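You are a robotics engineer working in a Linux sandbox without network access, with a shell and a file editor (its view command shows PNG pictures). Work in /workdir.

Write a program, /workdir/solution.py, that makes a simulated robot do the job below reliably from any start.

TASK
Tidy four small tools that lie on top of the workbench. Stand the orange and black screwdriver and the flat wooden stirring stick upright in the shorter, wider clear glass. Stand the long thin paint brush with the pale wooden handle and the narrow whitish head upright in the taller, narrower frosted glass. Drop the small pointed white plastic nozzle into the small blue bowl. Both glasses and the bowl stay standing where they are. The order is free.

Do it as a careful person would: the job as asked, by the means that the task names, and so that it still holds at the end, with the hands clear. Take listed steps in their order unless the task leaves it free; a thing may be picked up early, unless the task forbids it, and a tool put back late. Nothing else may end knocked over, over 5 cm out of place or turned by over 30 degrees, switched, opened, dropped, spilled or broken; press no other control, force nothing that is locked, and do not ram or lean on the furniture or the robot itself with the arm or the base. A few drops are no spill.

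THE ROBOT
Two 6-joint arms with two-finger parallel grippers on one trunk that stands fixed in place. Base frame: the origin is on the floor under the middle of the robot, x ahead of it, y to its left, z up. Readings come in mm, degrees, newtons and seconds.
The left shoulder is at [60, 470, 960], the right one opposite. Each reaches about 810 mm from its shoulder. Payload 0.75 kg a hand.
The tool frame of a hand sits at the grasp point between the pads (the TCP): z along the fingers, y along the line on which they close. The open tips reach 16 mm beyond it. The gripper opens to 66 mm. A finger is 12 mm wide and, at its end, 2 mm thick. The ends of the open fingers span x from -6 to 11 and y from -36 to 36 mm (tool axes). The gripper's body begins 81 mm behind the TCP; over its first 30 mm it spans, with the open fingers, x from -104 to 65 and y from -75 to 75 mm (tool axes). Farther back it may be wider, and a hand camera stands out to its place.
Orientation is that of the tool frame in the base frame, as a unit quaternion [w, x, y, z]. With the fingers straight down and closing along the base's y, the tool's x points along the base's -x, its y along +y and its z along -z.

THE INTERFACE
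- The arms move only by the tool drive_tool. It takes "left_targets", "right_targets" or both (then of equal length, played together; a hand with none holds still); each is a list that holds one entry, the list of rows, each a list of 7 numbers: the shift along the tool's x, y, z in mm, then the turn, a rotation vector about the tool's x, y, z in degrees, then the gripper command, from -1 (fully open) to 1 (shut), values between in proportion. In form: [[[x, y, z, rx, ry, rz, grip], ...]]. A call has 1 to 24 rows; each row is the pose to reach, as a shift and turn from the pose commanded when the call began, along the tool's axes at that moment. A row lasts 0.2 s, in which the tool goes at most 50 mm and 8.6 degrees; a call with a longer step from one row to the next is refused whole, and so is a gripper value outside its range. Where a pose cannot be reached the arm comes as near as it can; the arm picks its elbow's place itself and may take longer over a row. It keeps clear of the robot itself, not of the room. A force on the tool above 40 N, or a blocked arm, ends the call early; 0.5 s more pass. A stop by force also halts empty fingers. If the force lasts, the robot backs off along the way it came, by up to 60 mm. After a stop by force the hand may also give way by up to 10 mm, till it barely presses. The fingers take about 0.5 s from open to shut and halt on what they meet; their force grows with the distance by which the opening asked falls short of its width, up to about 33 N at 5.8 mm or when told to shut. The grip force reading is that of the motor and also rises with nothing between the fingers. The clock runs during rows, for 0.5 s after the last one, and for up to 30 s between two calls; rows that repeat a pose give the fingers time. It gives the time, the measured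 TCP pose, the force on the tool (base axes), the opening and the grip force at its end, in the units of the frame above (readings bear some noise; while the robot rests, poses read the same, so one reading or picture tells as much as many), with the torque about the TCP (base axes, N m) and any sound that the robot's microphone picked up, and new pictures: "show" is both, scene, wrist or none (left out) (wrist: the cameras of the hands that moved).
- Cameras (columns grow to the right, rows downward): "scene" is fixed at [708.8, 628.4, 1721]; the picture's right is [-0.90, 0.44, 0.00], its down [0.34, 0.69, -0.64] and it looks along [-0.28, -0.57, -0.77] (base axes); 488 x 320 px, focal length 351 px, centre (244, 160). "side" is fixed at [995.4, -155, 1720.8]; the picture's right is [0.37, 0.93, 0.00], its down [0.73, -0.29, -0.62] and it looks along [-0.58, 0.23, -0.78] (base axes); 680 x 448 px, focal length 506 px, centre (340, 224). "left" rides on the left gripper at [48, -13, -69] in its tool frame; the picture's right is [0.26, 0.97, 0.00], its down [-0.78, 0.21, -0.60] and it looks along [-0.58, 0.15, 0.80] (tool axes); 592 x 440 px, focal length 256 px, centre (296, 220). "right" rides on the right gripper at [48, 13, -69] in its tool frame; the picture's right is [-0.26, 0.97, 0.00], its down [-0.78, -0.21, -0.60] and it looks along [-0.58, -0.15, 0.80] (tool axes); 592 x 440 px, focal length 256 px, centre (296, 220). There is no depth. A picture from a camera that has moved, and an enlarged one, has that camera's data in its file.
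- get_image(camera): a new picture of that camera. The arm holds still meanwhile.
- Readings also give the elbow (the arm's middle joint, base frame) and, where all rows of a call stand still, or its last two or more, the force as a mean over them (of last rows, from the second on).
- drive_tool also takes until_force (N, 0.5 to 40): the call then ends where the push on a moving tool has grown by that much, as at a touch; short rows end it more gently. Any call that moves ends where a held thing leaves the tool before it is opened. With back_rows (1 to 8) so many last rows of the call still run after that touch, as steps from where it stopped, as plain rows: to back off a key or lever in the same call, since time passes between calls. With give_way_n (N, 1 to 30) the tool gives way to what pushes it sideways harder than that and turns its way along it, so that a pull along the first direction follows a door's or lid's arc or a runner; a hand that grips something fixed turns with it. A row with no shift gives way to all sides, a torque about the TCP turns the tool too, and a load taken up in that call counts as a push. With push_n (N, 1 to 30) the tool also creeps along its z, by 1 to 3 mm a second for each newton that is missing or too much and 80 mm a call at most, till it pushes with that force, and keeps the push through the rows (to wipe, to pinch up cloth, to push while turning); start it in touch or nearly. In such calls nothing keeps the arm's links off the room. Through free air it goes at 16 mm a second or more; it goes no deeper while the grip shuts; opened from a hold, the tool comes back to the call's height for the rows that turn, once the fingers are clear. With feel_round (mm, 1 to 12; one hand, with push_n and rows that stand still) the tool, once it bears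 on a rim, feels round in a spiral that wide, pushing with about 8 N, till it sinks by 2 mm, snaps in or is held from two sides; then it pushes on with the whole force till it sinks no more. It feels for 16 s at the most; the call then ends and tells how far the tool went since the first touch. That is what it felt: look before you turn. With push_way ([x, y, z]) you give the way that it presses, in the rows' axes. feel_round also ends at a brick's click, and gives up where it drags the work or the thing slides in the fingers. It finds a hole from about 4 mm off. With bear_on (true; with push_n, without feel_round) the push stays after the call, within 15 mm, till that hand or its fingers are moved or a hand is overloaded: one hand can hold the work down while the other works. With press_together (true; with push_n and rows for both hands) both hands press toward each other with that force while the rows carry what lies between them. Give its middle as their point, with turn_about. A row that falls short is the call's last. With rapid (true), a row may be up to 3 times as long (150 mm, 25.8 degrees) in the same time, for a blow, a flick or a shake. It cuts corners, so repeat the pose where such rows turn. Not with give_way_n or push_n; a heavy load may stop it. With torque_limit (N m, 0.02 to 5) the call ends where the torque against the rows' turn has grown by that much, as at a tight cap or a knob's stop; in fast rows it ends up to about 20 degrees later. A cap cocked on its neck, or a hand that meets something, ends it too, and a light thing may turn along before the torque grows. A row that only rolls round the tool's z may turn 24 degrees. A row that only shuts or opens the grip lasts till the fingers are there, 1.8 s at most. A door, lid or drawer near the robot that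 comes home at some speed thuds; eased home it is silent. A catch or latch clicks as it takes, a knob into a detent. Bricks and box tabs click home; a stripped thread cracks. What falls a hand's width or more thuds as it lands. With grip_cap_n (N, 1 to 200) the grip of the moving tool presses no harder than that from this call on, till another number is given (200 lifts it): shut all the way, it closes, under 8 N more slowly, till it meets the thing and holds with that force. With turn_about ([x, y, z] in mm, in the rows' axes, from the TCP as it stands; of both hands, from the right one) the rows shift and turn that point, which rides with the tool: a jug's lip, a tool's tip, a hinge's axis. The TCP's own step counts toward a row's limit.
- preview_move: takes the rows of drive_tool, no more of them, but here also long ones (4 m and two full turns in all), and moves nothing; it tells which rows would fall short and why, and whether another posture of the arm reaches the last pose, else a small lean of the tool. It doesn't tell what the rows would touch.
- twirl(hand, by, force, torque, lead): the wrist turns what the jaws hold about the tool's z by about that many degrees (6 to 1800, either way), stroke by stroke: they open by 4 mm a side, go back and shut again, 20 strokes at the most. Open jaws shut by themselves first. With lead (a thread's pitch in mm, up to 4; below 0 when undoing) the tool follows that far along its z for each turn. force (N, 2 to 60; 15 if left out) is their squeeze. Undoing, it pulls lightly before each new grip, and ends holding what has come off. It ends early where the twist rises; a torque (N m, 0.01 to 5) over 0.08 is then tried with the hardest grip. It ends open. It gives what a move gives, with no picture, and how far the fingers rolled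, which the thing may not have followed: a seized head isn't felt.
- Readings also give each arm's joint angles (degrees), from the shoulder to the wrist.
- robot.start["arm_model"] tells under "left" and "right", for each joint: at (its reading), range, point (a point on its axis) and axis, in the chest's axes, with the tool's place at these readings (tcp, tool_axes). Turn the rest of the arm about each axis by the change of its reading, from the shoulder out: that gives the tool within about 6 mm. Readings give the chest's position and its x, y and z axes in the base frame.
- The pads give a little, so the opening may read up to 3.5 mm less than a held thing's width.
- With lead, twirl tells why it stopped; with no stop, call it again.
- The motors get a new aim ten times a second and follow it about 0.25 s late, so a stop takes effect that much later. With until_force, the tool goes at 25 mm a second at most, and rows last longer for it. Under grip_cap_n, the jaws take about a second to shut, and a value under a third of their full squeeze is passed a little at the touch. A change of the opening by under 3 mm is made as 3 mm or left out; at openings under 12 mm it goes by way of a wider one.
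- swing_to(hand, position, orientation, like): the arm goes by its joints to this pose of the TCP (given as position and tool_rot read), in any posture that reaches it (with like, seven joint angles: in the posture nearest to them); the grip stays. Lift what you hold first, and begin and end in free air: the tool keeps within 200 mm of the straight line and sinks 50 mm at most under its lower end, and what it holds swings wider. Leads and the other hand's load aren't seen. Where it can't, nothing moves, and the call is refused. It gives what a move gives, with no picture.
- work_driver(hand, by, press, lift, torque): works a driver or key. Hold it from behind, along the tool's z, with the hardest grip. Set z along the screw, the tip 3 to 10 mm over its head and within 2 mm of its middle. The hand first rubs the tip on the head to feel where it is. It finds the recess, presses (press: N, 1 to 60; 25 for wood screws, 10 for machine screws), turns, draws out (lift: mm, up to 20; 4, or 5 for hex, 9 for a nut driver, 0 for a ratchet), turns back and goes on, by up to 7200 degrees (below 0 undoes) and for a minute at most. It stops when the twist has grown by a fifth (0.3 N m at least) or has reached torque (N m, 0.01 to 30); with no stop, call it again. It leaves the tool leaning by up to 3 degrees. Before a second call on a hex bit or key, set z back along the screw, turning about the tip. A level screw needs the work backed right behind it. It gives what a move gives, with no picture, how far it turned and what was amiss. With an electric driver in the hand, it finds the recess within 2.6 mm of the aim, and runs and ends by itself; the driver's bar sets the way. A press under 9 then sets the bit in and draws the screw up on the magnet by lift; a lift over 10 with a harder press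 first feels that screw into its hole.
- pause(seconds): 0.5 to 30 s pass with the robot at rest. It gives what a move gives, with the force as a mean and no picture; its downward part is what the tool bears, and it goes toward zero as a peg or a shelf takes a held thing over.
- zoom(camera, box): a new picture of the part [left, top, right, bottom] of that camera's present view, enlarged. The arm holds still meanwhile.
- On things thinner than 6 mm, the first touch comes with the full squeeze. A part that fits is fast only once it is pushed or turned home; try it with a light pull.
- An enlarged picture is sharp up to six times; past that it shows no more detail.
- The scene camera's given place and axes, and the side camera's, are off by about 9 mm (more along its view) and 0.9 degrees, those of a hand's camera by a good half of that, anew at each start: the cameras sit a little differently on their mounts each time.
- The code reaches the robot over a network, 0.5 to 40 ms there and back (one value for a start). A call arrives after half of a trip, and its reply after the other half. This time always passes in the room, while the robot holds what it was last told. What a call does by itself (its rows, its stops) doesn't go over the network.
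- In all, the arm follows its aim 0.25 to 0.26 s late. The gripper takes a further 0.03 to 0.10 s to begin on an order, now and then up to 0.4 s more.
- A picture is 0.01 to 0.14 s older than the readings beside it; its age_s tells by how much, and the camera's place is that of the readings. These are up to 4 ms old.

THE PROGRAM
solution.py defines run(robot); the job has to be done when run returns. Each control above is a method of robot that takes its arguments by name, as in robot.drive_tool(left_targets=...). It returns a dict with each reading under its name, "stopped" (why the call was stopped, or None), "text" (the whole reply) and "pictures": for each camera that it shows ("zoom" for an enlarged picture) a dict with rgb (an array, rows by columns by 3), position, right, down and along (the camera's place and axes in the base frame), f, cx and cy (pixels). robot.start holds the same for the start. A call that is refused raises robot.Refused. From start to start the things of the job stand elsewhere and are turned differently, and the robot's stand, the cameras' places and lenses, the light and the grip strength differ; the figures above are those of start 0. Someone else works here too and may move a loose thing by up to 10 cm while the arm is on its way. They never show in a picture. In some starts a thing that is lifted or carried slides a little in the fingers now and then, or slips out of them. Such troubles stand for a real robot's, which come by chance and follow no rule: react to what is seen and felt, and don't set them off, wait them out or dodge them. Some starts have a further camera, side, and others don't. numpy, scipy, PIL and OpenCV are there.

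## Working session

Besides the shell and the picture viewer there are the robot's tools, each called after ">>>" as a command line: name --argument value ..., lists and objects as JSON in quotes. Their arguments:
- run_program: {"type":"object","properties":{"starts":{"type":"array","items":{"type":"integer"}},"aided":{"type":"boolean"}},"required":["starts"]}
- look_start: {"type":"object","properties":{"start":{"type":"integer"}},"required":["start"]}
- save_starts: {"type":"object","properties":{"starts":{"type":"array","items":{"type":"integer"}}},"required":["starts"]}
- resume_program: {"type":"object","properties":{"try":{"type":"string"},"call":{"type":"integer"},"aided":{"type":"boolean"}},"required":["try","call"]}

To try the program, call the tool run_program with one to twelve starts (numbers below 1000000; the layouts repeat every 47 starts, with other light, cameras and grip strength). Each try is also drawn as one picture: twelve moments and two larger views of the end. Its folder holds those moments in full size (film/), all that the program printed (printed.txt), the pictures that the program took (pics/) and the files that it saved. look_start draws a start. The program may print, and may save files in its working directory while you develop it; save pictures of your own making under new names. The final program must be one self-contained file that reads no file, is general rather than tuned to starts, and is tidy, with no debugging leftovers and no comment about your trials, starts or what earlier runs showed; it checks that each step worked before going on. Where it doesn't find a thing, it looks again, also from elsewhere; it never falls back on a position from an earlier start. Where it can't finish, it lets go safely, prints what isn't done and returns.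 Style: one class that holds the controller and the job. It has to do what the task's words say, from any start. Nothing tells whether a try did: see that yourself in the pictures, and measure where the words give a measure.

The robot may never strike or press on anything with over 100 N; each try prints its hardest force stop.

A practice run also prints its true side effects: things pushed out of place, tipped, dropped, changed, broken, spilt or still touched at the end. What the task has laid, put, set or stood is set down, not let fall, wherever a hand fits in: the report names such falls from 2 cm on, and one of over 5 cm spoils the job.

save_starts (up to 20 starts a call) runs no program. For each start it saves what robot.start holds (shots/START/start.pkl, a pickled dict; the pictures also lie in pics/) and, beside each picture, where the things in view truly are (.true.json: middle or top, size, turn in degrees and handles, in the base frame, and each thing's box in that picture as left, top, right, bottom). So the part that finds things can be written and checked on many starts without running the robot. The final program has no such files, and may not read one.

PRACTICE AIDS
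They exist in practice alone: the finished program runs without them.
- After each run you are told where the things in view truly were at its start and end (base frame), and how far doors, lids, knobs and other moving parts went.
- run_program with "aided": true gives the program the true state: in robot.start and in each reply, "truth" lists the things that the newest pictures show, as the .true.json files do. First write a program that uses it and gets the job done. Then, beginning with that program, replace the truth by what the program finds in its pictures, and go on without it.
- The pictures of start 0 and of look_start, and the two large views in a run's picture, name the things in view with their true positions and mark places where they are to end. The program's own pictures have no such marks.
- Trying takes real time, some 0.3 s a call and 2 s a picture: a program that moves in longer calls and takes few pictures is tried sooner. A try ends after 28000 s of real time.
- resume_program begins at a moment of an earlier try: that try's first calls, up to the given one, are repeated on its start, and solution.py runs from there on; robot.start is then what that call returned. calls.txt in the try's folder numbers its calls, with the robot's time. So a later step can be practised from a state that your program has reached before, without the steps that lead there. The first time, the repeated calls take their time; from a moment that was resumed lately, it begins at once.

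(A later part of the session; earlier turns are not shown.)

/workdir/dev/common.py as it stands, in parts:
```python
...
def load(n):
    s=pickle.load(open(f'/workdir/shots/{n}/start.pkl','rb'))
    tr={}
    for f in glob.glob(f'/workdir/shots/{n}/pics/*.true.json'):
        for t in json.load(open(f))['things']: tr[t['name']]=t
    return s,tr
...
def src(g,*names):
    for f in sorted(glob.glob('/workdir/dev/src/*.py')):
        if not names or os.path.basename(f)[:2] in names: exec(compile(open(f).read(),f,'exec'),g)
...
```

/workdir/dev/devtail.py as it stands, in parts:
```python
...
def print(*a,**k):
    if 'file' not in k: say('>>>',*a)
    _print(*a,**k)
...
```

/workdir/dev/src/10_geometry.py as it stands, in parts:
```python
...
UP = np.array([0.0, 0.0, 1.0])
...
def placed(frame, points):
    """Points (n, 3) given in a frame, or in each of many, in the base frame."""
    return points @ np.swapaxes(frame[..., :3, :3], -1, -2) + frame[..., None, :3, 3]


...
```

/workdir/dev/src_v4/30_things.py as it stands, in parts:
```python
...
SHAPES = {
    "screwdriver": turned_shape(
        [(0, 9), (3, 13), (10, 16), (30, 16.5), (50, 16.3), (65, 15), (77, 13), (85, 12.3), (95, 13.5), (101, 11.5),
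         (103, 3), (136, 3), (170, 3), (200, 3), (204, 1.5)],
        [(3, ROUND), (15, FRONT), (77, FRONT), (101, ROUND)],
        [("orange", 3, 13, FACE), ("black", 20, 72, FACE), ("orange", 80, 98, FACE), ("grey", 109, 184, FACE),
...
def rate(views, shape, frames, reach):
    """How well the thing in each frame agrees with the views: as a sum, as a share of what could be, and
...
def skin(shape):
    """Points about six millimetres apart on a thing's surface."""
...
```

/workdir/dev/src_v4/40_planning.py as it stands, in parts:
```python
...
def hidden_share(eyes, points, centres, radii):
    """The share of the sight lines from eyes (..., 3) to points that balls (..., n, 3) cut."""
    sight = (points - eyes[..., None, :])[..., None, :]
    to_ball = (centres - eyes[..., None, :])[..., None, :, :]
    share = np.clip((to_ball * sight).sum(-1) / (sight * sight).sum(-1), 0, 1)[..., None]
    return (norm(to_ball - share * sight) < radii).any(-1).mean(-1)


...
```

>>> run_program --starts '[940,942,943,944,946,947,948,949,951,952]' --aided true

```text
start 940: the program ran to its end; ended at 442 s after 365 calls; force stops 0; side effects: none; picture: runs/019_start940/film.png
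truly, at the start (base frame, mm): sash brush middle [459.0, 310.0, 922.0], turned -178.0 degrees; frosted glass middle [596.0, 179.0, 938.0], turned -77.0 degrees; cross screwdriver middle [423.0, 73.0, 895.0], turned -17.0 degrees; drinking glass middle [626.0, 32.0, 929.0], turned 174.0 degrees; stirring stick middle [533.0, -71.0, 882.0], turned 175.0 degrees; cartridge nozzle middle [464.0, -194.0, 887.0], turned -143.0 degrees; small bowl middle [643.0, -196.0, 902.0], turned 175.0 degrees; cordless driver bit middle [420.0, 362.0, 908.0], turned to -0.5 degrees (shut 0.0, open 360.0); cordless driver trigger middle [497.0, 426.0, 909.0], slid to -0.0 (shut 0.0, open 8.0); battery pack A middle [507.0, 543.0, 911.0], turned -170.0 degrees; cordless driver middle [509.0, 435.0, 909.0], turned -170.0 degrees; battery pack A latch middle [547.0, 553.0, 911.0], turned to 0.0 degrees (shut 0.0, open 60.0); cordless driver direction switch middle [546.0, 348.0, 907.0], slid to 0.0 (shut 0.0, open 14.0)
truly, at the end (base frame, mm): sash brush middle [584.0, 194.0, 1027.0], turned 107.0 degrees; frosted glass middle [596.0, 179.0, 938.0], turned -77.0 degrees; cross screwdriver middle [629.0, 31.0, 993.0], turned 171.0 degrees; drinking glass middle [626.0, 32.0, 929.0], turned 174.0 degrees; stirring stick middle [593.0, 15.0, 1030.0], turned -154.0 degrees; cartridge nozzle middle [633.0, -194.0, 892.0], turned -143.0 degrees; small bowl middle [643.0, -196.0, 902.0], turned 175.0 degrees; cordless driver bit middle [420.0, 362.0, 908.0], turned to -0.5 degrees (shut 0.0, open 360.0); cordless driver trigger middle [497.0, 426.0, 909.0], slid to -0.0 (shut 0.0, open 8.0); battery pack A middle [507.0, 543.0, 911.0], turned -170.0 degrees; cordless driver middle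 [509.0, 435.0, 909.0], turned -170.0 degrees; battery pack A latch middle [547.0, 553.0, 911.0], turned to 0.0 degrees (shut 0.0, open 60.0); cordless driver direction switch middle [546.0, 348.0, 907.0], slid to 0.0 (shut 0.0, open 14.0)
truly, parts that move: cordless driver bit turns from 0 (shut) to 360 (open) degrees: -0.5 at the start, -0.5 to -0.5 on the way, -0.5 at the end; cordless driver trigger slides from 0 (shut) to 8 (open) mm: -0 at the start, -0 to -0 on the way, -0 at the end; battery pack A latch turns from 0 (shut) to 60 (open) degrees: 0 at the start, 0 to 0 on the way, 0 at the end; cordless driver direction switch slides from 0 (shut) to 14 (open) mm: 0 at the start, 0 to 0 on the way, 0 at the end; heat gun switch slides from 0 (shut) to 14 (open) mm: 0 at the start, 0 to 0 on the way, 0 at the end
the left hand was stopped: stopped in row 5 (left hand): the held thing left the tool; the commanded pose is now the measured one
the right hand was stopped: stopped in row 9 (right hand): the held thing left the tool; the commanded pose is now the measured one
the nozzle is in the bowl
the screwdriver is in the clear glass
the stick is in the clear glass
the brush is in the frosted glass

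start 942: the program ran to its end; ended at 437 s after 355 calls; force stops 0; side effects: none; picture: runs/019_start942/film.png
truly, at the start (base frame, mm): sash brush middle [459.0, 360.0, 922.0], turned -178.0 degrees; frosted glass middle [604.0, 305.0, 938.0], turned 47.0 degrees; cross screwdriver middle [516.0, 255.0, 895.0], turned 87.0 degrees; drinking glass middle [622.0, 6.0, 929.0], turned 109.0 degrees; stirring stick middle [408.0, 41.0, 882.0], turned 103.0 degrees; cartridge nozzle middle [458.0, -178.0, 887.0], turned -41.0 degrees; small bowl middle [683.0, -134.0, 902.0], turned 105.0 degrees; cordless driver bit middle [420.0, 412.0, 908.0], turned to -0.5 degrees (shut 0.0, open 360.0); cordless driver direction switch middle [546.0, 398.0, 907.0], slid to 0.0 (shut 0.0, open 14.0); cordless driver trigger middle [497.0, 476.0, 909.0], slid to -0.0 (shut 0.0, open 8.0); cordless driver middle [509.0, 485.0, 909.0], turned -170.0 degrees
truly, at the end (base frame, mm): sash brush middle [585.0, 307.0, 1027.0], turned 119.0 degrees; frosted glass middle [604.0, 305.0, 938.0], turned 47.0 degrees; cross screwdriver middle [624.0, 11.0, 993.0], turned 123.0 degrees; drinking glass middle [622.0, 6.0, 929.0], turned 109.0 degrees; stirring stick middle [589.0, 21.0, 1031.0], turned 156.0 degrees; cartridge nozzle middle [673.0, -135.0, 893.0], turned 161.0 degrees; small bowl middle [683.0, -134.0, 902.0], turned 105.0 degrees; cordless driver bit middle [420.0, 412.0, 908.0], turned to -0.5 degrees (shut 0.0, open 360.0); cordless driver trigger middle [497.0, 476.0, 909.0], slid to -0.0 (shut 0.0, open 8.0); cordless driver middle [509.0, 485.0, 909.0], turned -170.0 degrees; battery pack A middle [507.0, 593.0, 911.0], turned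 -170.0 degrees; cordless driver direction switch middle [546.0, 398.0, 907.0], slid to 0.0 (shut 0.0, open 14.0); battery pack A latch middle [547.0, 603.0, 911.0], turned to 0.0 degrees (shut 0.0, open 60.0)
truly, parts that move: cordless driver bit turns from 0 (shut) to 360 (open) degrees: -0.5 at the start, -0.5 to -0.5 on the way, -0.5 at the end; cordless driver direction switch slides from 0 (shut) to 14 (open) mm: 0 at the start, 0 to 0 on the way, 0 at the end; cordless driver trigger slides from 0 (shut) to 8 (open) mm: -0 at the start, -0 to -0 on the way, -0 at the end; battery pack A latch turns from 0 (shut) to 60 (open) degrees: 0 at the start, 0 to 0 on the way, 0 at the end; heat gun switch slides from 0 (shut) to 14 (open) mm: 0 at the start, 0 to 0 on the way, 0 at the end
the left hand was stopped: stopped in row 6 (left hand): the held thing left the tool; the commanded pose is now the measured one
looking again for stick
the nozzle is in the bowl
the screwdriver is in the clear glass
the stick is in the clear glass
the brush is in the frosted glass

start 943: the program ran to its end; ended at 369 s after 289 calls; force stops 0; side effects: none; picture: runs/019_start943/film.png
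truly, at the start (base frame, mm): sash brush middle [459.0, 310.0, 922.0], turned -178.0 degrees; frosted glass middle [648.0, 188.0, 938.0], turned -114.0 degrees; cross screwdriver middle [403.0, 77.0, 895.0], turned 78.0 degrees; drinking glass middle [608.0, 16.0, 929.0], turned 26.0 degrees; stirring stick middle [553.0, -68.0, 882.0], turned -3.0 degrees; cartridge nozzle middle [471.0, -175.0, 887.0], turned 0.0 degrees; small bowl middle [639.0, -188.0, 902.0], turned 91.0 degrees; cordless driver bit middle [420.0, 362.0, 908.0], turned to -0.5 degrees (shut 0.0, open 360.0); cordless driver direction switch middle [546.0, 348.0, 907.0], slid to 0.0 (shut 0.0, open 14.0)
truly, at the end (base frame, mm): sash brush middle [632.0, 199.0, 1027.0], turned 92.0 degrees; frosted glass middle [648.0, 188.0, 938.0], turned -114.0 degrees; cross screwdriver middle [612.0, 18.0, 993.0], turned 161.0 degrees; drinking glass middle [608.0, 16.0, 929.0], turned 26.0 degrees; stirring stick middle [573.0, -2.0, 1029.0], turned 25.0 degrees; cartridge nozzle middle [630.0, -181.0, 892.0], turned -146.0 degrees; small bowl middle [639.0, -188.0, 902.0], turned 91.0 degrees; cordless driver bit middle [420.0, 362.0, 908.0], turned to -0.5 degrees (shut 0.0, open 360.0); cordless driver trigger middle [497.0, 426.0, 909.0], slid to -0.0 (shut 0.0, open 8.0); battery pack A middle [507.0, 543.0, 911.0], turned -170.0 degrees; cordless driver middle [509.0, 435.0, 909.0], turned -170.0 degrees; battery pack A latch middle [547.0, 553.0, 911.0], turned to 0.0 degrees (shut 0.0, open 60.0); cordless driver direction switch middle [546.0, 348.0, 907.0], slid to 0.0 (shut 0.0, open 14.0)
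truly, parts that move: cordless driver bit turns from 0 (shut) to 360 (open) degrees: -0.5 at the start, -0.5 to -0.5 on the way, -0.5 at the end; cordless driver direction switch slides from 0 (shut) to 14 (open) mm: 0 at the start, 0 to 0 on the way, 0 at the end; cordless driver trigger slides from 0 (shut) to 8 (open) mm: -0 at the start, -0 to -0 on the way, -0 at the end; battery pack A latch turns from 0 (shut) to 60 (open) degrees: 0 at the start, 0 to 0 on the way, 0 at the end; heat gun switch slides from 0 (shut) to 14 (open) mm: 0 at the start, 0 to 0 on the way, 0 at the end
the nozzle is in the bowl
the screwdriver is in the clear glass
the stick is in the clear glass
the brush is in the frosted glass

start 944: the program ran to its end; ended at 364 s after 283 calls; force stops 0; side effects: none; picture: runs/019_start944/film.png
truly, at the start (base frame, mm): sash brush middle [459.0, 310.0, 922.0], turned -178.0 degrees; frosted glass middle [569.0, 239.0, 938.0], turned 2.0 degrees; cross screwdriver middle [474.0, 127.0, 895.0], turned -153.0 degrees; drinking glass middle [636.0, 13.0, 929.0], turned 12.0 degrees; stirring stick middle [475.0, -63.0, 882.0], turned 0.0 degrees; cartridge nozzle middle [562.0, -115.0, 887.0], turned -165.0 degrees; small bowl middle [734.0, -149.0, 902.0], turned 77.0 degrees; cordless driver bit middle [420.0, 362.0, 908.0], turned to -0.5 degrees (shut 0.0, open 360.0)
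truly, at the end (base frame, mm): sash brush middle [550.0, 240.0, 1028.0], turned 111.0 degrees; frosted glass middle [569.0, 239.0, 938.0], turned 1.0 degrees; cross screwdriver middle [639.0, 17.0, 993.0], turned 140.0 degrees; drinking glass middle [636.0, 13.0, 929.0], turned 12.0 degrees; stirring stick middle [601.0, -2.0, 1030.0], turned 23.0 degrees; cartridge nozzle middle [728.0, -141.0, 892.0], turned -165.0 degrees; small bowl middle [734.0, -149.0, 902.0], turned 77.0 degrees; cordless driver bit middle [420.0, 362.0, 908.0], turned to -0.5 degrees (shut 0.0, open 360.0); cordless driver trigger middle [497.0, 426.0, 909.0], slid to -0.0 (shut 0.0, open 8.0); battery pack A middle [507.0, 543.0, 911.0], turned -170.0 degrees; cordless driver middle [509.0, 435.0, 909.0], turned -170.0 degrees; battery pack A latch middle [547.0, 553.0, 911.0], turned to 0.0 degrees (shut 0.0, open 60.0); cordless driver direction switch middle [546.0, 348.0, 907.0], slid to 0.0 (shut 0.0, open 14.0)
truly, parts that move: cordless driver bit turns from 0 (shut) to 360 (open) degrees: -0.5 at the start, -0.5 to -0.5 on the way, -0.5 at the end; cordless driver trigger slides from 0 (shut) to 8 (open) mm: -0 at the start, -0 to -0 on the way, -0 at the end; battery pack A latch turns from 0 (shut) to 60 (open) degrees: 0 at the start, 0 to 0 on the way, 0 at the end; cordless driver direction switch slides from 0 (shut) to 14 (open) mm: 0 at the start, 0 to 0 on the way, 0 at the end; heat gun switch slides from 0 (shut) to 14 (open) mm: 0 at the start, 0 to 0 on the way, 0 at the end
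the nozzle is in the bowl
the screwdriver is in the clear glass
the stick is in the clear glass
the brush is in the frosted glass

start 946: the program ran to its end; ended at 359 s after 312 calls; force stops 0; side effects: none; picture: runs/019_start946/film.png
truly, at the start (base frame, mm): sash brush middle [459.0, 360.0, 922.0], turned -178.0 degrees; frosted glass middle [534.0, 311.0, 938.0], turned -159.0 degrees; cross screwdriver middle [406.0, 226.0, 895.0], turned 90.0 degrees; drinking glass middle [568.0, 76.0, 929.0], turned 100.0 degrees; stirring stick middle [537.0, 4.0, 882.0], turned 2.0 degrees; cartridge nozzle middle [509.0, -140.0, 887.0], turned 44.0 degrees; small bowl middle [658.0, -159.0, 902.0], turned 142.0 degrees; cordless driver bit middle [420.0, 412.0, 908.0], turned to -0.5 degrees (shut 0.0, open 360.0); cordless driver direction switch middle [546.0, 398.0, 907.0], slid to 0.0 (shut 0.0, open 14.0); cordless driver trigger middle [497.0, 476.0, 909.0], slid to -0.0 (shut 0.0, open 8.0)
truly, at the end (base frame, mm): sash brush middle [523.0, 327.0, 1027.0], turned 28.0 degrees; frosted glass middle [534.0, 311.0, 938.0], turned -159.0 degrees; cross screwdriver middle [570.0, 76.0, 993.0], turned 177.0 degrees; drinking glass middle [568.0, 76.0, 929.0], turned 100.0 degrees; stirring stick middle [531.0, 89.0, 1029.0], turned -20.0 degrees; cartridge nozzle middle [648.0, -172.0, 889.0], turned 167.0 degrees; small bowl middle [658.0, -159.0, 902.0], turned 142.0 degrees; cordless driver bit middle [420.0, 412.0, 908.0], turned to -0.5 degrees (shut 0.0, open 360.0); cordless driver trigger middle [497.0, 476.0, 909.0], slid to -0.0 (shut 0.0, open 8.0); cordless driver middle [509.0, 485.0, 909.0], turned -170.0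 degrees; battery pack A middle [507.0, 593.0, 911.0], turned -170.0 degrees; cordless driver direction switch middle [546.0, 398.0, 907.0], slid to 0.0 (shut 0.0, open 14.0); battery pack A latch middle [547.0, 603.0, 911.0], turned to 0.0 degrees (shut 0.0, open 60.0)
truly, parts that move: cordless driver bit turns from 0 (shut) to 360 (open) degrees: -0.5 at the start, -0.5 to -0.5 on the way, -0.5 at the end; cordless driver direction switch slides from 0 (shut) to 14 (open) mm: 0 at the start, 0 to 0 on the way, 0 at the end; cordless driver trigger slides from 0 (shut) to 8 (open) mm: -0 at the start, -0 to -0 on the way, -0 at the end; battery pack A latch turns from 0 (shut) to 60 (open) degrees: 0 at the start, 0 to 0 on the way, 0 at the end; heat gun switch slides from 0 (shut) to 14 (open) mm: 0 at the start, 0 to 0 on the way, 0 at the end
the nozzle is in the bowl
the screwdriver is in the clear glass
the stick is in the clear glass
the brush is in the frosted glass

start 947: the program ran to its end; ended at 369 s after 272 calls; force stops 0; side effects: none; picture: runs/019_start947/film.png
truly, at the start (base frame, mm): sash brush middle [409.0, 360.0, 922.0], turned -178.0 degrees; frosted glass middle [628.0, 295.0, 938.0], turned -47.0 degrees; cross screwdriver middle [363.0, 178.0, 895.0], turned -49.0 degrees; drinking glass middle [588.0, 158.0, 929.0], turned -77.0 degrees; stirring stick middle [500.0, -32.0, 882.0], turned -175.0 degrees; cartridge nozzle middle [346.0, -144.0, 887.0], turned 0.0 degrees; small bowl middle [505.0, -162.0, 902.0], turned 59.0 degrees; cordless driver bit middle [370.0, 412.0, 908.0], turned to -0.5 degrees (shut 0.0, open 360.0); cordless driver direction switch middle [496.0, 398.0, 907.0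], slid to 0.0 (shut 0.0, open 14.0)
truly, at the end (base frame, mm): sash brush middle [645.0, 286.0, 1028.0], turned 37.0 degrees; frosted glass middle [628.0, 295.0, 938.0], turned -47.0 degrees; cross screwdriver middle [590.0, 159.0, 993.0], turned -177.0 degrees; drinking glass middle [588.0, 158.0, 929.0], turned -77.0 degrees; stirring stick middle [551.0, 169.0, 1029.0], turned 165.0 degrees; cartridge nozzle middle [522.0, -172.0, 888.0], turned -118.0 degrees; small bowl middle [505.0, -162.0, 902.0], turned 59.0 degrees; cordless driver bit middle [370.0, 412.0, 908.0], turned to -0.5 degrees (shut 0.0, open 360.0); cordless driver trigger middle [447.0, 476.0, 909.0], slid to -0.0 (shut 0.0, open 8.0); cordless driver middle [459.0, 485.0, 909.0], turned -170.0 degrees; battery pack A middle [457.0, 593.0, 911.0], turned -170.0 degrees; cordless driver direction switch middle [496.0, 398.0, 907.0], slid to 0.0 (shut 0.0, open 14.0); battery pack A latch middle [497.0, 603.0, 911.0], turned to 0.0 degrees (shut 0.0, open 60.0)
truly, parts that move: cordless driver bit turns from 0 (shut) to 360 (open) degrees: -0.5 at the start, -0.5 to -0.5 on the way, -0.5 at the end; cordless driver direction switch slides from 0 (shut) to 14 (open) mm: 0 at the start, 0 to 0 on the way, 0 at the end; cordless driver trigger slides from 0 (shut) to 8 (open) mm: -0 at the start, -0 to -0 on the way, -0 at the end; battery pack A latch turns from 0 (shut) to 60 (open) degrees: 0 at the start, 0 to 0 on the way, 0 at the end; heat gun switch slides from 0 (shut) to 14 (open) mm: 0 at the start, 0 to 0 on the way, 0 at the end
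the nozzle is in the bowl
the screwdriver is in the clear glass
the stick is in the clear glass
the brush is in the frosted glass

start 948: the program ran to its end; ended at 507 s after 402 calls; force stops 0; side effects: none; picture: runs/019_start948/film.png
truly, at the start (base frame, mm): sash brush middle [460.0, 310.0, 922.0], turned -178.0 degrees; frosted glass middle [672.0, 280.0, 938.0], turned -17.0 degrees; cross screwdriver middle [446.0, 150.0, 895.0], turned 162.0 degrees; drinking glass middle [467.0, 22.0, 929.0], turned -117.0 degrees; stirring stick middle [520.0, -60.0, 882.0], turned 0.0 degrees; cartridge nozzle middle [394.0, -155.0, 887.0], turned -100.0 degrees; small bowl middle [638.0, -179.0, 902.0], turned 60.0 degrees; cordless driver bit middle [420.0, 362.0, 908.0], turned to -0.5 degrees (shut 0.0, open 360.0)
truly, at the end (base frame, mm): sash brush middle [654.0, 286.0, 1027.0], turned 106.0 degrees; frosted glass middle [672.0, 280.0, 938.0], turned -17.0 degrees; cross screwdriver middle [467.0, 23.0, 993.0], turned 172.0 degrees; drinking glass middle [467.0, 22.0, 929.0], turned -117.0 degrees; stirring stick middle [436.0, 2.0, 1031.0], turned 31.0 degrees; cartridge nozzle middle [631.0, -176.0, 892.0], turned -143.0 degrees; small bowl middle [638.0, -179.0, 902.0], turned 60.0 degrees; cordless driver bit middle [420.0, 362.0, 908.0], turned to -0.5 degrees (shut 0.0, open 360.0); cordless driver trigger middle [497.0, 426.0, 909.0], slid to -0.0 (shut 0.0, open 8.0); battery pack A middle [507.0, 543.0, 911.0], turned -170.0 degrees; cordless driver middle [510.0, 434.0, 909.0], turned -170.0 degrees; battery pack A latch middle [548.0, 553.0, 911.0], turned to 0.0 degrees (shut 0.0, open 60.0); cordless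 driver direction switch middle [546.0, 348.0, 907.0], slid to 0.0 (shut 0.0, open 14.0)
truly, parts that move: cordless driver bit turns from 0 (shut) to 360 (open) degrees: -0.5 at the start, -0.5 to -0.5 on the way, -0.5 at the end; cordless driver trigger slides from 0 (shut) to 8 (open) mm: -0 at the start, -0 to -0 on the way, -0 at the end; battery pack A latch turns from 0 (shut) to 60 (open) degrees: 0 at the start, 0 to 0 on the way, 0 at the end; cordless driver direction switch slides from 0 (shut) to 14 (open) mm: 0 at the start, 0 to 0 on the way, 0 at the end; heat gun switch slides from 0 (shut) to 14 (open) mm: 0 at the start, 0 to 0 on the way, 0 at the end
looking again for screwdriver
looking again for screwdriver
looking again for screwdriver
looking again for screwdriver
looking again for screwdriver
looking again for screwdriver
the nozzle is in the bowl
the screwdriver is in the clear glass
the stick is in the clear glass
the brush is in the frosted glass

start 949: the program ran to its end; ended at 365 s after 321 calls; force stops 0; side effects: none; picture: runs/019_start949/film.png
truly, at the start (base frame, mm): sash brush middle [409.0, 407.0, 929.0], turned -180.0 degrees; frosted glass middle [589.0, 284.0, 938.0], turned 88.0 degrees; cross screwdriver middle [330.0, 247.0, 895.0], turned -170.0 degrees; drinking glass middle [407.0, 120.0, 929.0], turned -159.0 degrees; stirring stick middle [563.0, -31.0, 882.0], turned -96.0 degrees; cartridge nozzle middle [292.0, 19.0, 887.0], turned 84.0 degrees; small bowl middle [689.0, -79.0, 902.0], turned -104.0 degrees; cordless driver bit middle [370.0, 462.0, 908.0], turned to -0.5 degrees (shut 0.0, open 360.0); cordless driver direction switch middle [496.0, 448.0, 907.0],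 slid to 0.0 (shut 0.0, open 14.0)
truly, at the end (base frame, mm): sash brush middle [598.0, 301.0, 1027.0], turned 19.0 degrees; frosted glass middle [589.0, 284.0, 938.0], turned 88.0 degrees; cross screwdriver middle [407.0, 118.0, 993.0], turned -170.0 degrees; drinking glass middle [407.0, 120.0, 929.0], turned -159.0 degrees; stirring stick middle [380.0, 97.0, 1031.0], turned -138.0 degrees; cartridge nozzle middle [682.0, -84.0, 892.0], turned 160.0 degrees; small bowl middle [688.0, -79.0, 902.0], turned -103.0 degrees; cordless driver bit middle [370.0, 462.0, 908.0], turned to -0.5 degrees (shut 0.0, open 360.0); cordless driver trigger middle [447.0, 526.0, 909.0], slid to -0.0 (shut 0.0, open 8.0); cordless driver middle [459.0, 535.0, 909.0], turned -170.0 degrees; cordless driver direction switch middle [496.0, 448.0, 907.0], slid to 0.0 (shut 0.0, open 14.0); battery pack A middle [457.0, 643.0, 911.0], turned -170.0 degrees; battery pack A latch middle [497.0, 653.0, 911.0], turned to 0.0 degrees (shut 0.0, open 60.0)
truly, parts that move: cordless driver bit turns from 0 (shut) to 360 (open) degrees: -0.5 at the start, -0.5 to -0.5 on the way, -0.5 at the end; cordless driver direction switch slides from 0 (shut) to 14 (open) mm: 0 at the start, 0 to 0 on the way, 0 at the end; cordless driver trigger slides from 0 (shut) to 8 (open) mm: -0 at the start, -0 to -0 on the way, -0 at the end; battery pack A latch turns from 0 (shut) to 60 (open) degrees: 0 at the start, 0 to 0 on the way, 0 at the end; heat gun switch slides from 0 (shut) to 14 (open) mm: 0 at the start, 0 to 0 on the way, 0 at the end
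the nozzle is in the bowl
the screwdriver is in the clear glass
the stick is in the clear glass
the brush is in the frosted glass

start 951: the program ran to its end; ended at 488 s after 442 calls; force stops 0; side effects: none; picture: runs/019_start951/film.png
truly, at the start (base frame, mm): sash brush middle [459.0, 310.0, 922.0], turned -178.0 degrees; frosted glass middle [524.0, 272.0, 938.0], turned 169.0 degrees; cross screwdriver middle [470.0, 118.0, 895.0], turned 164.0 degrees; drinking glass middle [475.0, 14.0, 929.0], turned 163.0 degrees; stirring stick middle [520.0, -60.0, 882.0], turned 0.0 degrees; cartridge nozzle middle [385.0, -139.0, 887.0], turned 137.0 degrees; small bowl middle [721.0, -174.0, 902.0], turned 62.0 degrees; cordless driver bit middle [420.0, 362.0, 908.0], turned to -0.5 degrees (shut 0.0, open 360.0)
truly, at the end (base frame, mm): sash brush middle [517.0, 290.0, 1027.0], turned 20.0 degrees; frosted glass middle [524.0, 272.0, 938.0], turned 169.0 degrees; cross screwdriver middle [475.0, 13.0, 993.0], turned -141.0 degrees; drinking glass middle [475.0, 14.0, 929.0], turned 163.0 degrees; stirring stick middle [444.0, -9.0, 1029.0], turned 35.0 degrees; cartridge nozzle middle [708.0, -174.0, 891.0], turned -131.0 degrees; small bowl middle [721.0, -174.0, 902.0], turned 62.0 degrees; cordless driver bit middle [420.0, 362.0, 908.0], turned to -0.5 degrees (shut 0.0, open 360.0); cordless driver trigger middle [497.0, 426.0, 909.0], slid to -0.0 (shut 0.0, open 8.0); battery pack A middle [507.0, 543.0, 911.0], turned -170.0 degrees; cordless driver middle [509.0, 435.0, 909.0], turned -170.0 degrees; battery pack A latch middle [547.0, 553.0, 911.0], turned to 0.0 degrees (shut 0.0, open 60.0); cordless driver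 direction switch middle [546.0, 348.0, 907.0], slid to 0.0 (shut 0.0, open 14.0)
truly, parts that move: cordless driver bit turns from 0 (shut) to 360 (open) degrees: -0.5 at the start, -0.5 to -0.5 on the way, -0.5 at the end; cordless driver trigger slides from 0 (shut) to 8 (open) mm: -0 at the start, -0 to -0 on the way, -0 at the end; battery pack A latch turns from 0 (shut) to 60 (open) degrees: 0 at the start, 0 to 0 on the way, 0 at the end; cordless driver direction switch slides from 0 (shut) to 14 (open) mm: 0 at the start, 0 to 0 on the way, 0 at the end; heat gun switch slides from 0 (shut) to 14 (open) mm: 0 at the start, 0 to 0 on the way, 0 at the end
the left hand was stopped: stopped in row 9 (left hand): the held thing left the tool; the commanded pose is now the measured one
the screwdriver has been moved
the left hand was stopped: stopped in row 7 (left hand): the held thing left the tool; the commanded pose is now the measured one
looking again for frosted glass, brush
the nozzle is in the bowl
the screwdriver is in the clear glass
the stick is in the clear glass
the brush is in the frosted glass

start 952: the program ran to its end; ended at 368 s after 323 calls; force stops 0; side effects: none; picture: runs/019_start952/film.png
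truly, at the start (base frame, mm): sash brush middle [460.0, 357.0, 930.0], turned -179.0 degrees; frosted glass middle [558.0, 296.0, 938.0], turned -51.0 degrees; cross screwdriver middle [404.0, 171.0, 895.0], turned -138.0 degrees; drinking glass middle [568.0, 157.0, 929.0], turned -123.0 degrees; stirring stick middle [464.0, -15.0, 882.0], turned -172.0 degrees; cartridge nozzle middle [421.0, -164.0, 887.0], turned 143.0 degrees; small bowl middle [651.0, -127.0, 902.0], turned 86.0 degrees; cordless driver bit middle [420.0, 412.0, 908.0], turned to -0.5 degrees (shut 0.0, open 360.0); cordless driver direction switch middle [546.0, 398.0, 907.0], slid to 0.0 (shut 0.0, open 14.0); cordless driver trigger middle [497.0, 476.0, 909.0], slid to -0.0 (shut 0.0, open 8.0); cordless driver middle [509.0, 485.0, 909.0], turned -170.0 degrees
truly, at the end (base frame, mm): sash brush middle [568.0, 313.0, 1027.0], turned 122.0 degrees; frosted glass middle [558.0, 296.0, 938.0], turned -51.0 degrees; cross screwdriver middle [572.0, 156.0, 993.0], turned -166.0 degrees; drinking glass middle [568.0, 157.0, 929.0], turned -123.0 degrees; stirring stick middle [528.0, 150.0, 1028.0], turned -171.0 degrees; cartridge nozzle middle [655.0, -134.0, 888.0], turned -160.0 degrees; small bowl middle [651.0, -127.0, 902.0], turned 86.0 degrees; cordless driver bit middle [420.0, 412.0, 908.0], turned to -0.5 degrees (shut 0.0, open 360.0); cordless driver trigger middle [497.0, 476.0, 909.0], slid to -0.0 (shut 0.0, open 8.0); cordless driver middle [509.0, 485.0, 909.0], turned -170.0 degrees; battery pack A middle [507.0, 593.0, 911.0], turned -170.0 degrees; cordless driver direction switch middle [546.0, 398.0, 907.0], slid to 0.0 (shut 0.0, open 14.0)
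truly, parts that move: cordless driver bit turns from 0 (shut) to 360 (open) degrees: -0.5 at the start, -0.5 to -0.5 on the way, -0.5 at the end; cordless driver direction switch slides from 0 (shut) to 14 (open) mm: 0 at the start, 0 to 0 on the way, 0 at the end; cordless driver trigger slides from 0 (shut) to 8 (open) mm: -0 at the start, -0 to -0 on the way, -0 at the end; heat gun switch slides from 0 (shut) to 14 (open) mm: 0 at the start, 0 to 0 on the way, 0 at the end; battery pack A latch turns from 0 (shut) to 60 (open) degrees: 0 at the start, 0 to 0 on the way, 0 at the end
the nozzle is in the bowl
the screwdriver is in the clear glass
the stick is in the clear glass
the brush is in the frosted glass
```

```bash
cd /workdir; cat /tmp/f1.txt; python dev/sum.py 019; grep -n "find screw" runs/019_start948/dev.log | cut -c1-210; echo; grep -n "False" runs/019_start951/dev.log runs/019_start942/dev.log | grep "find " | cut -c1-230; ls runs/019_start948/*.pkl | tr '\n' ' '
```

```text
0 0 56 501s   ['not done: the nozzle', 'not done: the screwdriver', 'not done: the stick', 'not done: the brush'] {}
940 held err/q br2/0.50 no5/0.28 sc4/0.62 st2/0.51 views 2 | first bo81 fr54 cl62 br67 sc67 st77 no88 | in br56 no51 sc43 st62 | F32 noalign 5
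942 held err/q br2/0.41 no6/0.32 sc2/0.62 st5/0.44 views 2 | first bo82 fr62 cl68 br71 sc60 st72 no90 | in br52 no79 sc46 st41 | F25 noalign 5
943 held err/q br4/0.43 no16/0.12 sc5/0.53 st2/0.58 views 2 | first bo80 fr48 cl64 br67 sc71 st74 no88 | in br47 no54 sc63 st64 | F31 noalign 5
944 held err/q br2/0.52 no11/0.38 sc5/0.55 st5/0.52 views 2 | first bo83 fr57 cl63 br71 sc68 st71 no84 | in br55 no63 sc50 st64 | F27 noalign 4
946 held err/q br2/0.48 no6/0.33 sc4/0.62 st1/0.52 views 3 | first bo80 fr62 cl53 br69 sc70 st72 no85 | in br38 no61 sc51 st57 | F32 noalign 0
947 held err/q br3/0.47 no4/0.31 sc6/0.62 st3/0.49 views 2 | first bo86 fr56 cl61 br73 sc72 st71 no85 | in br44 no61 sc57 st52 | F27 noalign 10
948 held err/q br5/0.41 no5/0.23 sc5/0.56 st2/0.53 views 2 | first bo82 fr51 cl69 br68 sc73 st71 no89 | in br42 no56 sc33 st56 | F28 noalign 1
949 held err/q br4/0.48 no8/0.20 sc5/0.58 st2/0.64 views 2 | first bo84 fr61 cl66 br68 sc62 st76 no84 | in br34 no63 sc54 st60 | F30 noalign 2
951 held err/q br2/0.49 no5/0.30 sc4/0.59 st2/0.60 views 2 | first bo82 fr50 cl57 br69 sc69 st71 no86 | in br48 no56 sc53 st61 | F28 noalign 2
952 held err/q br2/0.46 no4/0.33 sc3/0.55 st2/0.60 views 3 | first bo82 fr62 cl71 br69 sc48 st73 no92 | in br34 no59 sc52 st59 | F29 noalign 0
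16:[25 t22 c29] find screwdriver True   q0.73/s3.5 q0.73/s3.5 q0.72/s3.5 q0.27/s3.5 err [ 1.  3. -3.] tilt 92 true [446.0, 150.0, 895.0] tilt 0 z [880.0, 911.0]
69:[83 t106 c42] find screwdriver True   q0.72/s2.1 err [ 1.  3. -3.] tilt 93 true [446.0, 150.0, 895.0] tilt 0 z [880.0, 911.0]
133:[166 t188 c57] find screwdriver True done 18 q0.69/s1.4 err [5. 5. 1.] tilt 1 true [467.0, 23.0, 993.0] tilt 93 z [891.0, 1096.0]
217:[279 t273 c78] find screwdriver False  32 q0.21/s1.3 q0.32/s0.7 q0.33/s0.9 q0.26/s1.1 q0.32/s0.9 q0.21/s1.3   true [467.0, 23.0, 993.0] tilt 93 z [891.0, 1096.0]
225:[283 t286 c90] find screwdriver False  35 q0.24/s1.3 q0.28/s1.3 q0.24/s1.4 q0.36/s0.7 q0.24/s1.3 q0.28/s1.3   true [467.0, 23.0, 993.0] tilt 93 z [891.0, 1096.0]
231:[287 t298 c102] find screwdriver False  36 q0.27/s1.3 q0.30/s1.5 q0.28/s1.5 q0.39/s0.8 q0.30/s1.5 q0.27/s1.3   true [467.0, 23.0, 993.0] tilt 93 z [891.0, 1096.0]
237:[291 t316 c119] find screwdriver False  37 q0.27/s2.1 q0.23/s3.1 q0.29/s2.1 q0.29/s2.3 q0.27/s2.1 q0.23/s3.1   true [467.0, 23.0, 993.0] tilt 93 z [891.0, 1096.0]
243:[295 t336 c138] find screwdriver False  38 q0.19/s4.6 q0.22/s4.4 q0.19/s4.3 q0.17/s4.8 q0.19/s4.6 q0.22/s4.4   true [467.0, 23.0, 993.0] tilt 93 z [891.0, 1096.0]
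249:[299 t359 c161] find screwdriver False  39 q0.17/s4.8 q0.20/s3.5 q0.19/s4.6 q0.20/s5.0 q0.17/s4.8 q0.20/s3.5   true [467.0, 23.0, 993.0] tilt 93 z [891.0, 1096.0]
255:[303 t386 c174] find screwdriver True done 40 q0.33/s10.4 q0.33/s10.4 q0.33/s10.4 q0.33/s10.4 q0.33/s10.4 q0.33/s10.4 err [4. 4. 1.] tilt 0 true [467.0, 23.0, 993.0] tilt 93 z [891.0, 1096.0]
326:[400 t496 c206] find screwdriver True done 52 q0.58/s1.4 err [5. 7. 2.] tilt 2 true [467.0, 23.0, 993.0] tilt 93 z [891.0, 1096.0]

runs/019_start951/dev.log:293:[342 t375 c90] find frosted glass False  44 q0.29/s1.9 q0.27/s1.3 q0.28/s2.4 q0.32/s1.4 q0.29/s1.9 q0.27/s1.3   true [524.0, 272.0, 938.0] tilt 0 z [880.0, 995.0]
runs/019_start951/dev.log:295:[342 t375 c95] find brush False  45 q0.33/s1.8 q0.37/s1.9 q0.37/s1.8 q0.39/s1.9 q0.33/s1.8 q0.37/s1.9   true [517.0, 290.0, 1027.0] tilt 9 z [884.0, 1170.0]
runs/019_start942/dev.log:223:[264 t317 c75] find stick False  35 q0.27/s2.1 q0.18/s2.2 q0.45/s2.2 q0.44/s2.1 q0.34/s2.0 q0.47/s1.6   true [589.0, 21.0, 1031.0] tilt 99 z [892.0, 1169.0]
runs/019_start948/k000_survey.pkl runs/019_start948/k004_load.pkl runs/019_start948/k005_load.pkl runs/019_start948/k006_load.pkl runs/019_start948/k007_load.pkl runs/019_start948/k008_find.pkl runs/019_start948/k012_load.pkl runs/019_start948/k013_load.pkl runs/019_start948/k014_load.pkl runs/019_start948/k015_load.pkl runs/019_start948/k016_load.pkl runs/019_start948/k017_load.pkl runs/019_start948/k018_find.pkl runs/019_start948/k022_load.pkl runs/019_start948/k023_load.pkl runs/019_start948/k024_load.pkl runs/019_start948/k025_load.pkl runs/019_start948/k026_load.pkl runs/019_start948/k027_load.pkl runs/019_start948/k028_load.pkl runs/019_start948/k029_load.pkl runs/019_start948/k030_load.pkl runs/019_start948/k031_load.pkl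 runs/019_start948/k032_find.pkl runs/019_start948/k033_find.pkl runs/019_start948/k035_find.pkl runs/019_start948/k036_find.pkl runs/019_start948/k037_find.pkl runs/019_start948/k038_find.pkl runs/019_start948/k039_find.pkl runs/019_start948/k043_load.pkl runs/019_start948/k044_load.pkl runs/019_start948/k045_load.pkl runs/019_start948/k046_load.pkl runs/019_start948/k047_load.pkl runs/019_start948/k048_load.pkl runs/019_start948/k049_load.pkl runs/019_start948/k050_load.pkl runs/019_start948/k051_find.pkl 
```

```bash
cd /workdir; python - <<'E'
import cv2,glob,numpy as np
fs=[glob.glob(f'runs/019_start948/v{n:03d}_*')[0] for n in (32,36)]+glob.glob('runs/019_start951/v044_*')
ims=[cv2.imread(f) for f in fs]; w=max(i.shape[1] for i in ims)
S=np.vstack([np.pad(i,((0,0),(0,w-i.shape[1]),(0,0))) for i in ims]); s=min(1,1400/w); cv2.imwrite('/tmp/a.png',cv2.resize(S,None,fx=s,fy=s,interpolation=cv2.INTER_AREA))
E
sed -n 207,256p runs/019_start948/dev.log | grep -v "travel" | grep "align\|find" | cut -c1-120 | head -24
```

```text
[277 t270 c72]   align left True err [-1.6 -3.1  1.9] [-2.1 -1.6 -1.2]
[279 t273 c72]   align right True err [-4.   4.5  0.6] [6.3 0.3 3.6]
[279 t273 c73] find bowl True   q0.78/s2.0 err [-0.  5.  0.] tilt 0 true [638.0, -179.0, 902.0] tilt 0 z [880.0, 924.0]
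[279 t273 c73] find frosted glass True   q0.63/s1.5 err [-2.  2.  1.] tilt 0 true [672.0, 280.0, 938.0] tilt 0 z [880.0,
[279 t273 c73] find clear glass True   q0.65/s1.3 err [1. 4. 0.] tilt 0 true [467.0, 22.0, 929.0] tilt 0 z [880.0, 978.0
[279 t273 c73] find brush True   q0.68/s1.9 err [0. 2. 1.] tilt 75 true [460.0, 309.0, 922.0] tilt 75 z [871.0, 973.0]
[279 t273 c78] find screwdriver False  32 q0.21/s1.3 q0.32/s0.7 q0.33/s0.9 q0.26/s1.1 q0.32/s0.9 q0.21/s1.3   true [467.
[279 t273 c80] find stick True done 33 q0.28/s1.3 q0.56/s1.5 q0.49/s1.3 q0.49/s1.4 q0.32/s1.3 err [2. 8. 8.] tilt 5 true
[279 t273 c80] find nozzle True done 34 q0.57/s2.6 q0.56/s2.6 q0.51/s2.4 q0.52/s2.4 q0.46/s2.5 err [ 1. 12.  6.] tilt 90
[281 t284 c81]   align left True err [ 0.2 -3.3  2.2] [-0.9 -5.3 -0.8]
[283 t286 c81]   align right True err [-3.1  4.1  2.9] [ 5.1 -3.3  2.7]
[283 t286 c90] find screwdriver False  35 q0.24/s1.3 q0.28/s1.3 q0.24/s1.4 q0.36/s0.7 q0.24/s1.3 q0.28/s1.3   true [467.
[285 t296 c90]   align left True err [-1.1 -3.3  1.5] [-0.  -2.8  1.3]
[287 t298 c91]   align right True err [-4.2  3.8  1.6] [ 5.3 -1.5  2. ]
[287 t298 c102] find screwdriver False  36 q0.27/s1.3 q0.30/s1.5 q0.28/s1.5 q0.39/s0.8 q0.30/s1.5 q0.27/s1.3   true [467
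[289 t313 c103]   align left True err [-4.  -0.4  1.5] [2.1 3.7 1.3]
[291 t316 c104]   align right True err [-5.4 -0.6  2.7] [ 7.8 -3.2  2.1]
[291 t316 c119] find screwdriver False  37 q0.27/s2.1 q0.23/s3.1 q0.29/s2.1 q0.29/s2.3 q0.27/s2.1 q0.23/s3.1   true [467
[293 t334 c119]   align left True err [-2.9 -2.1  1.9] [-0.1  0.1  0.5]
[295 t336 c120]   align right True err [-4.4  3.2  1.7] [ 3.5 -4.6 -1.1]
[295 t336 c138] find screwdriver False  38 q0.19/s4.6 q0.22/s4.4 q0.19/s4.3 q0.17/s4.8 q0.19/s4.6 q0.22/s4.4   true [467
[297 t357 c139]   align left True err [-2.5 -2.3  2.3] [-1.  -0.8  0.9]
[299 t359 c139]   align right True err [-3.   5.   1.3] [ 5.2 -5.4  4. ]
[299 t359 c161] find screwdriver False  39 q0.17/s4.8 q0.20/s3.5 q0.19/s4.6 q0.20/s5.0 q0.17/s4.8 q0.20/s3.5   true [467
```

View /tmp/a.png

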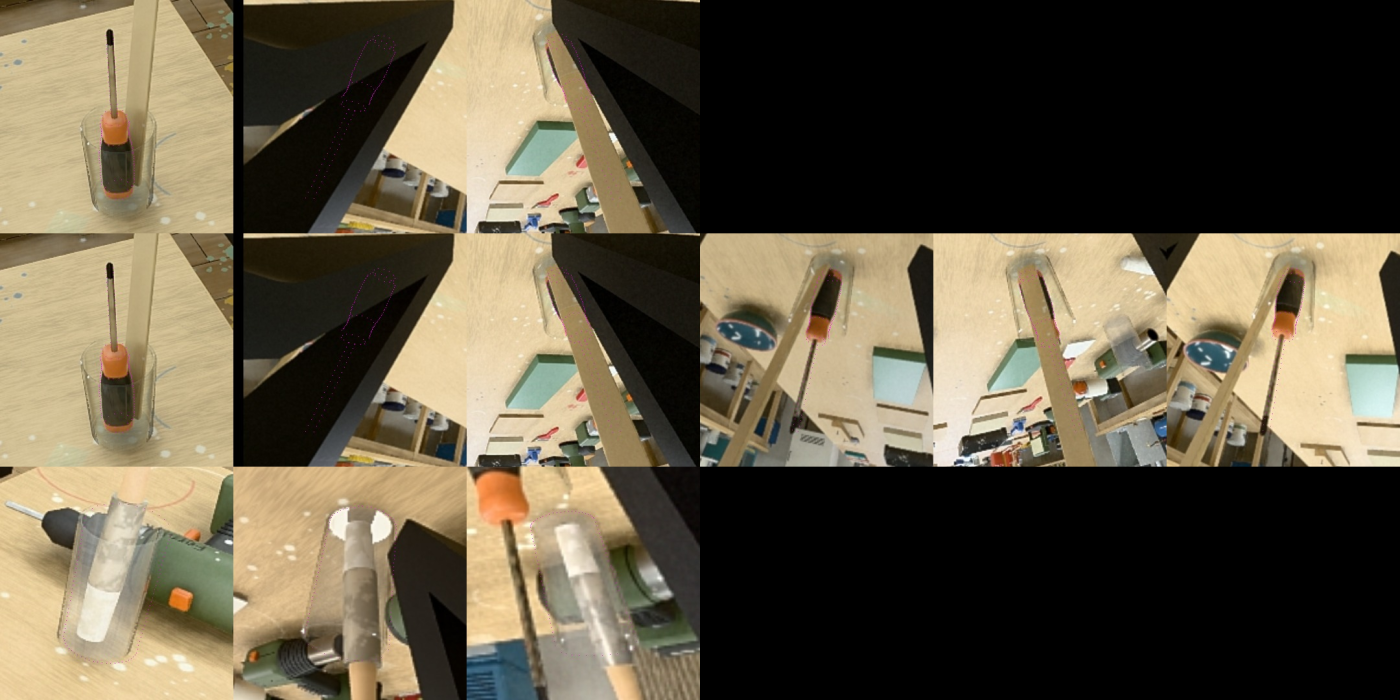

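```bash
cd /workdir/dev; cp -r src src_v5; cat > t_occ.py <<'E'
import sys,glob
from common import *
src(globals())
def clear_views(things,name,views,others):
    axis=placed(things[name],np.outer(np.linspace(0,SHAPES[name].length,12),UP))
    pts=np.concatenate([placed(things[o],skin(SHAPES[o])) for o in others])
    return [round(hidden_share(v.frame[:3,3],axis,pts,5),2) for v in views]
for f in sorted(sum((glob.glob(f'/workdir/runs/{r}_start*/k*_find.pkl') for r in sys.argv[1:]),[])):
    K=pickle.load(open(f,'rb')); n=K['name']; th=K['things']
    if n not in ('screwdriver','stick','brush'): continue
    others=[o for o in ('screwdriver','stick','brush') if o!=n and th[o][2,2]>.8]
    if not others or th[n][2,2]<.8: continue
    h=clear_views(th,n,K['views'],others); q=[rate([v],SHAPES[n],th[n][None],1.2) for v in K['views']]
    keep=[v for v,x in zip(K['views'],h) if x<.5] or K['views']
    if len(keep)<len(h): print(f[14:],n,' '.join('%.1f:%.2f'%(x,y[1][0]) for x,y in zip(h,q)),'| %.2f -> %.2f'%(rate(K['views'],SHAPES[n],th[n][None],1.2)[1][0],rate(keep,SHAPES[n],th[n][None],1.2)[1][0]))
E
OMP_NUM_THREADS=1 python t_occ.py 017 018 019 | cut -c1-200
```

```text
017_start27/k035_find.pkl stick 0.0:0.55 0.7:0.58 0.1:0.45 0.0:0.14 | 0.58 -> 0.52
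017_start75/k037_find.pkl stick 0.6:0.41 0.1:0.62 0.1:0.31 0.2:0.60 | 0.61 -> 0.65
017_start77/k031_find.pkl stick 0.0:0.71 0.6:0.65 0.0:0.55 0.0:0.56 | 0.72 -> 0.70Traceback (most recent call last):
  File "/workdir/dev/t_occ.py", line 11, in <module>
    others=[o for o in ('screwdriver','stick','brush') if o!=n and th[o][2,2]>.8]
                                                                   ~~^^^
KeyError: 'stick'
```

```bash
cd /workdir/dev; sed -i 's/if o!=n and th\[o\]/if o!=n and o in th and th[o]/; s/if not others or th\[n\]/if not others or n not in th or th[n]/' t_occ.py; OMP_NUM_THREADS=1 python t_occ.py 018 019 | cut -c1-200
```

```text
019_start940/k040_find.pkl stick 0.6:0.39 0.0:0.60 0.0:0.66 | 0.62 -> 0.69
019_start942/k035_find.pkl stick 0.6:-0.04 0.2:0.09 0.2:0.15 | 0.06 -> 0.16
019_start942/k037_find.pkl stick 0.5:0.27 0.0:0.19 0.1:0.55 0.0:0.53 0.0:0.48 | 0.52 -> 0.58
019_start944/k028_find.pkl stick 0.5:0.50 0.0:0.59 0.0:0.64 | 0.65 -> 0.67
019_start947/k029_find.pkl stick 0.5:0.27 0.1:0.61 0.1:0.51 | 0.52 -> 0.61
019_start948/k032_find.pkl screwdriver 0.0:0.61 0.0:0.25 1.0:-0.17 | 0.29 -> 0.63
019_start948/k035_find.pkl screwdriver 0.0:0.61 0.0:0.25 1.0:-0.17 0.0:0.41 1.0:-0.11 | 0.23 -> 0.57
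019_start948/k036_find.pkl screwdriver 0.0:0.61 0.0:0.25 1.0:-0.17 0.0:0.41 1.0:-0.11 0.0:0.46 1.0:-0.12 | 0.22 -> 0.56
019_start948/k037_find.pkl screwdriver 0.0:0.61 0.0:0.25 1.0:-0.17 0.0:0.41 1.0:-0.11 0.0:0.46 1.0:-0.12 0.0:0.24 1.0:0.04 | 0.20 -> 0.57
019_start948/k038_find.pkl screwdriver 0.0:0.61 0.0:0.25 1.0:-0.17 0.0:0.41 1.0:-0.11 0.0:0.46 1.0:-0.12 0.0:0.24 1.0:0.04 0.0:0.25 0.8:0.09 | 0.20 -> 0.57
019_start948/k039_find.pkl screwdriver 0.0:0.61 0.0:0.25 1.0:-0.17 0.0:0.41 1.0:-0.11 0.0:0.46 1.0:-0.12 0.0:0.24 1.0:0.04 0.0:0.25 0.8:0.09 0.0:0.50 0.8:0.17 | 0.24 -> 0.58
019_start949/k041_find.pkl stick 0.6:0.63 0.2:0.51 0.0:0.15 | 0.60 -> 0.48
```

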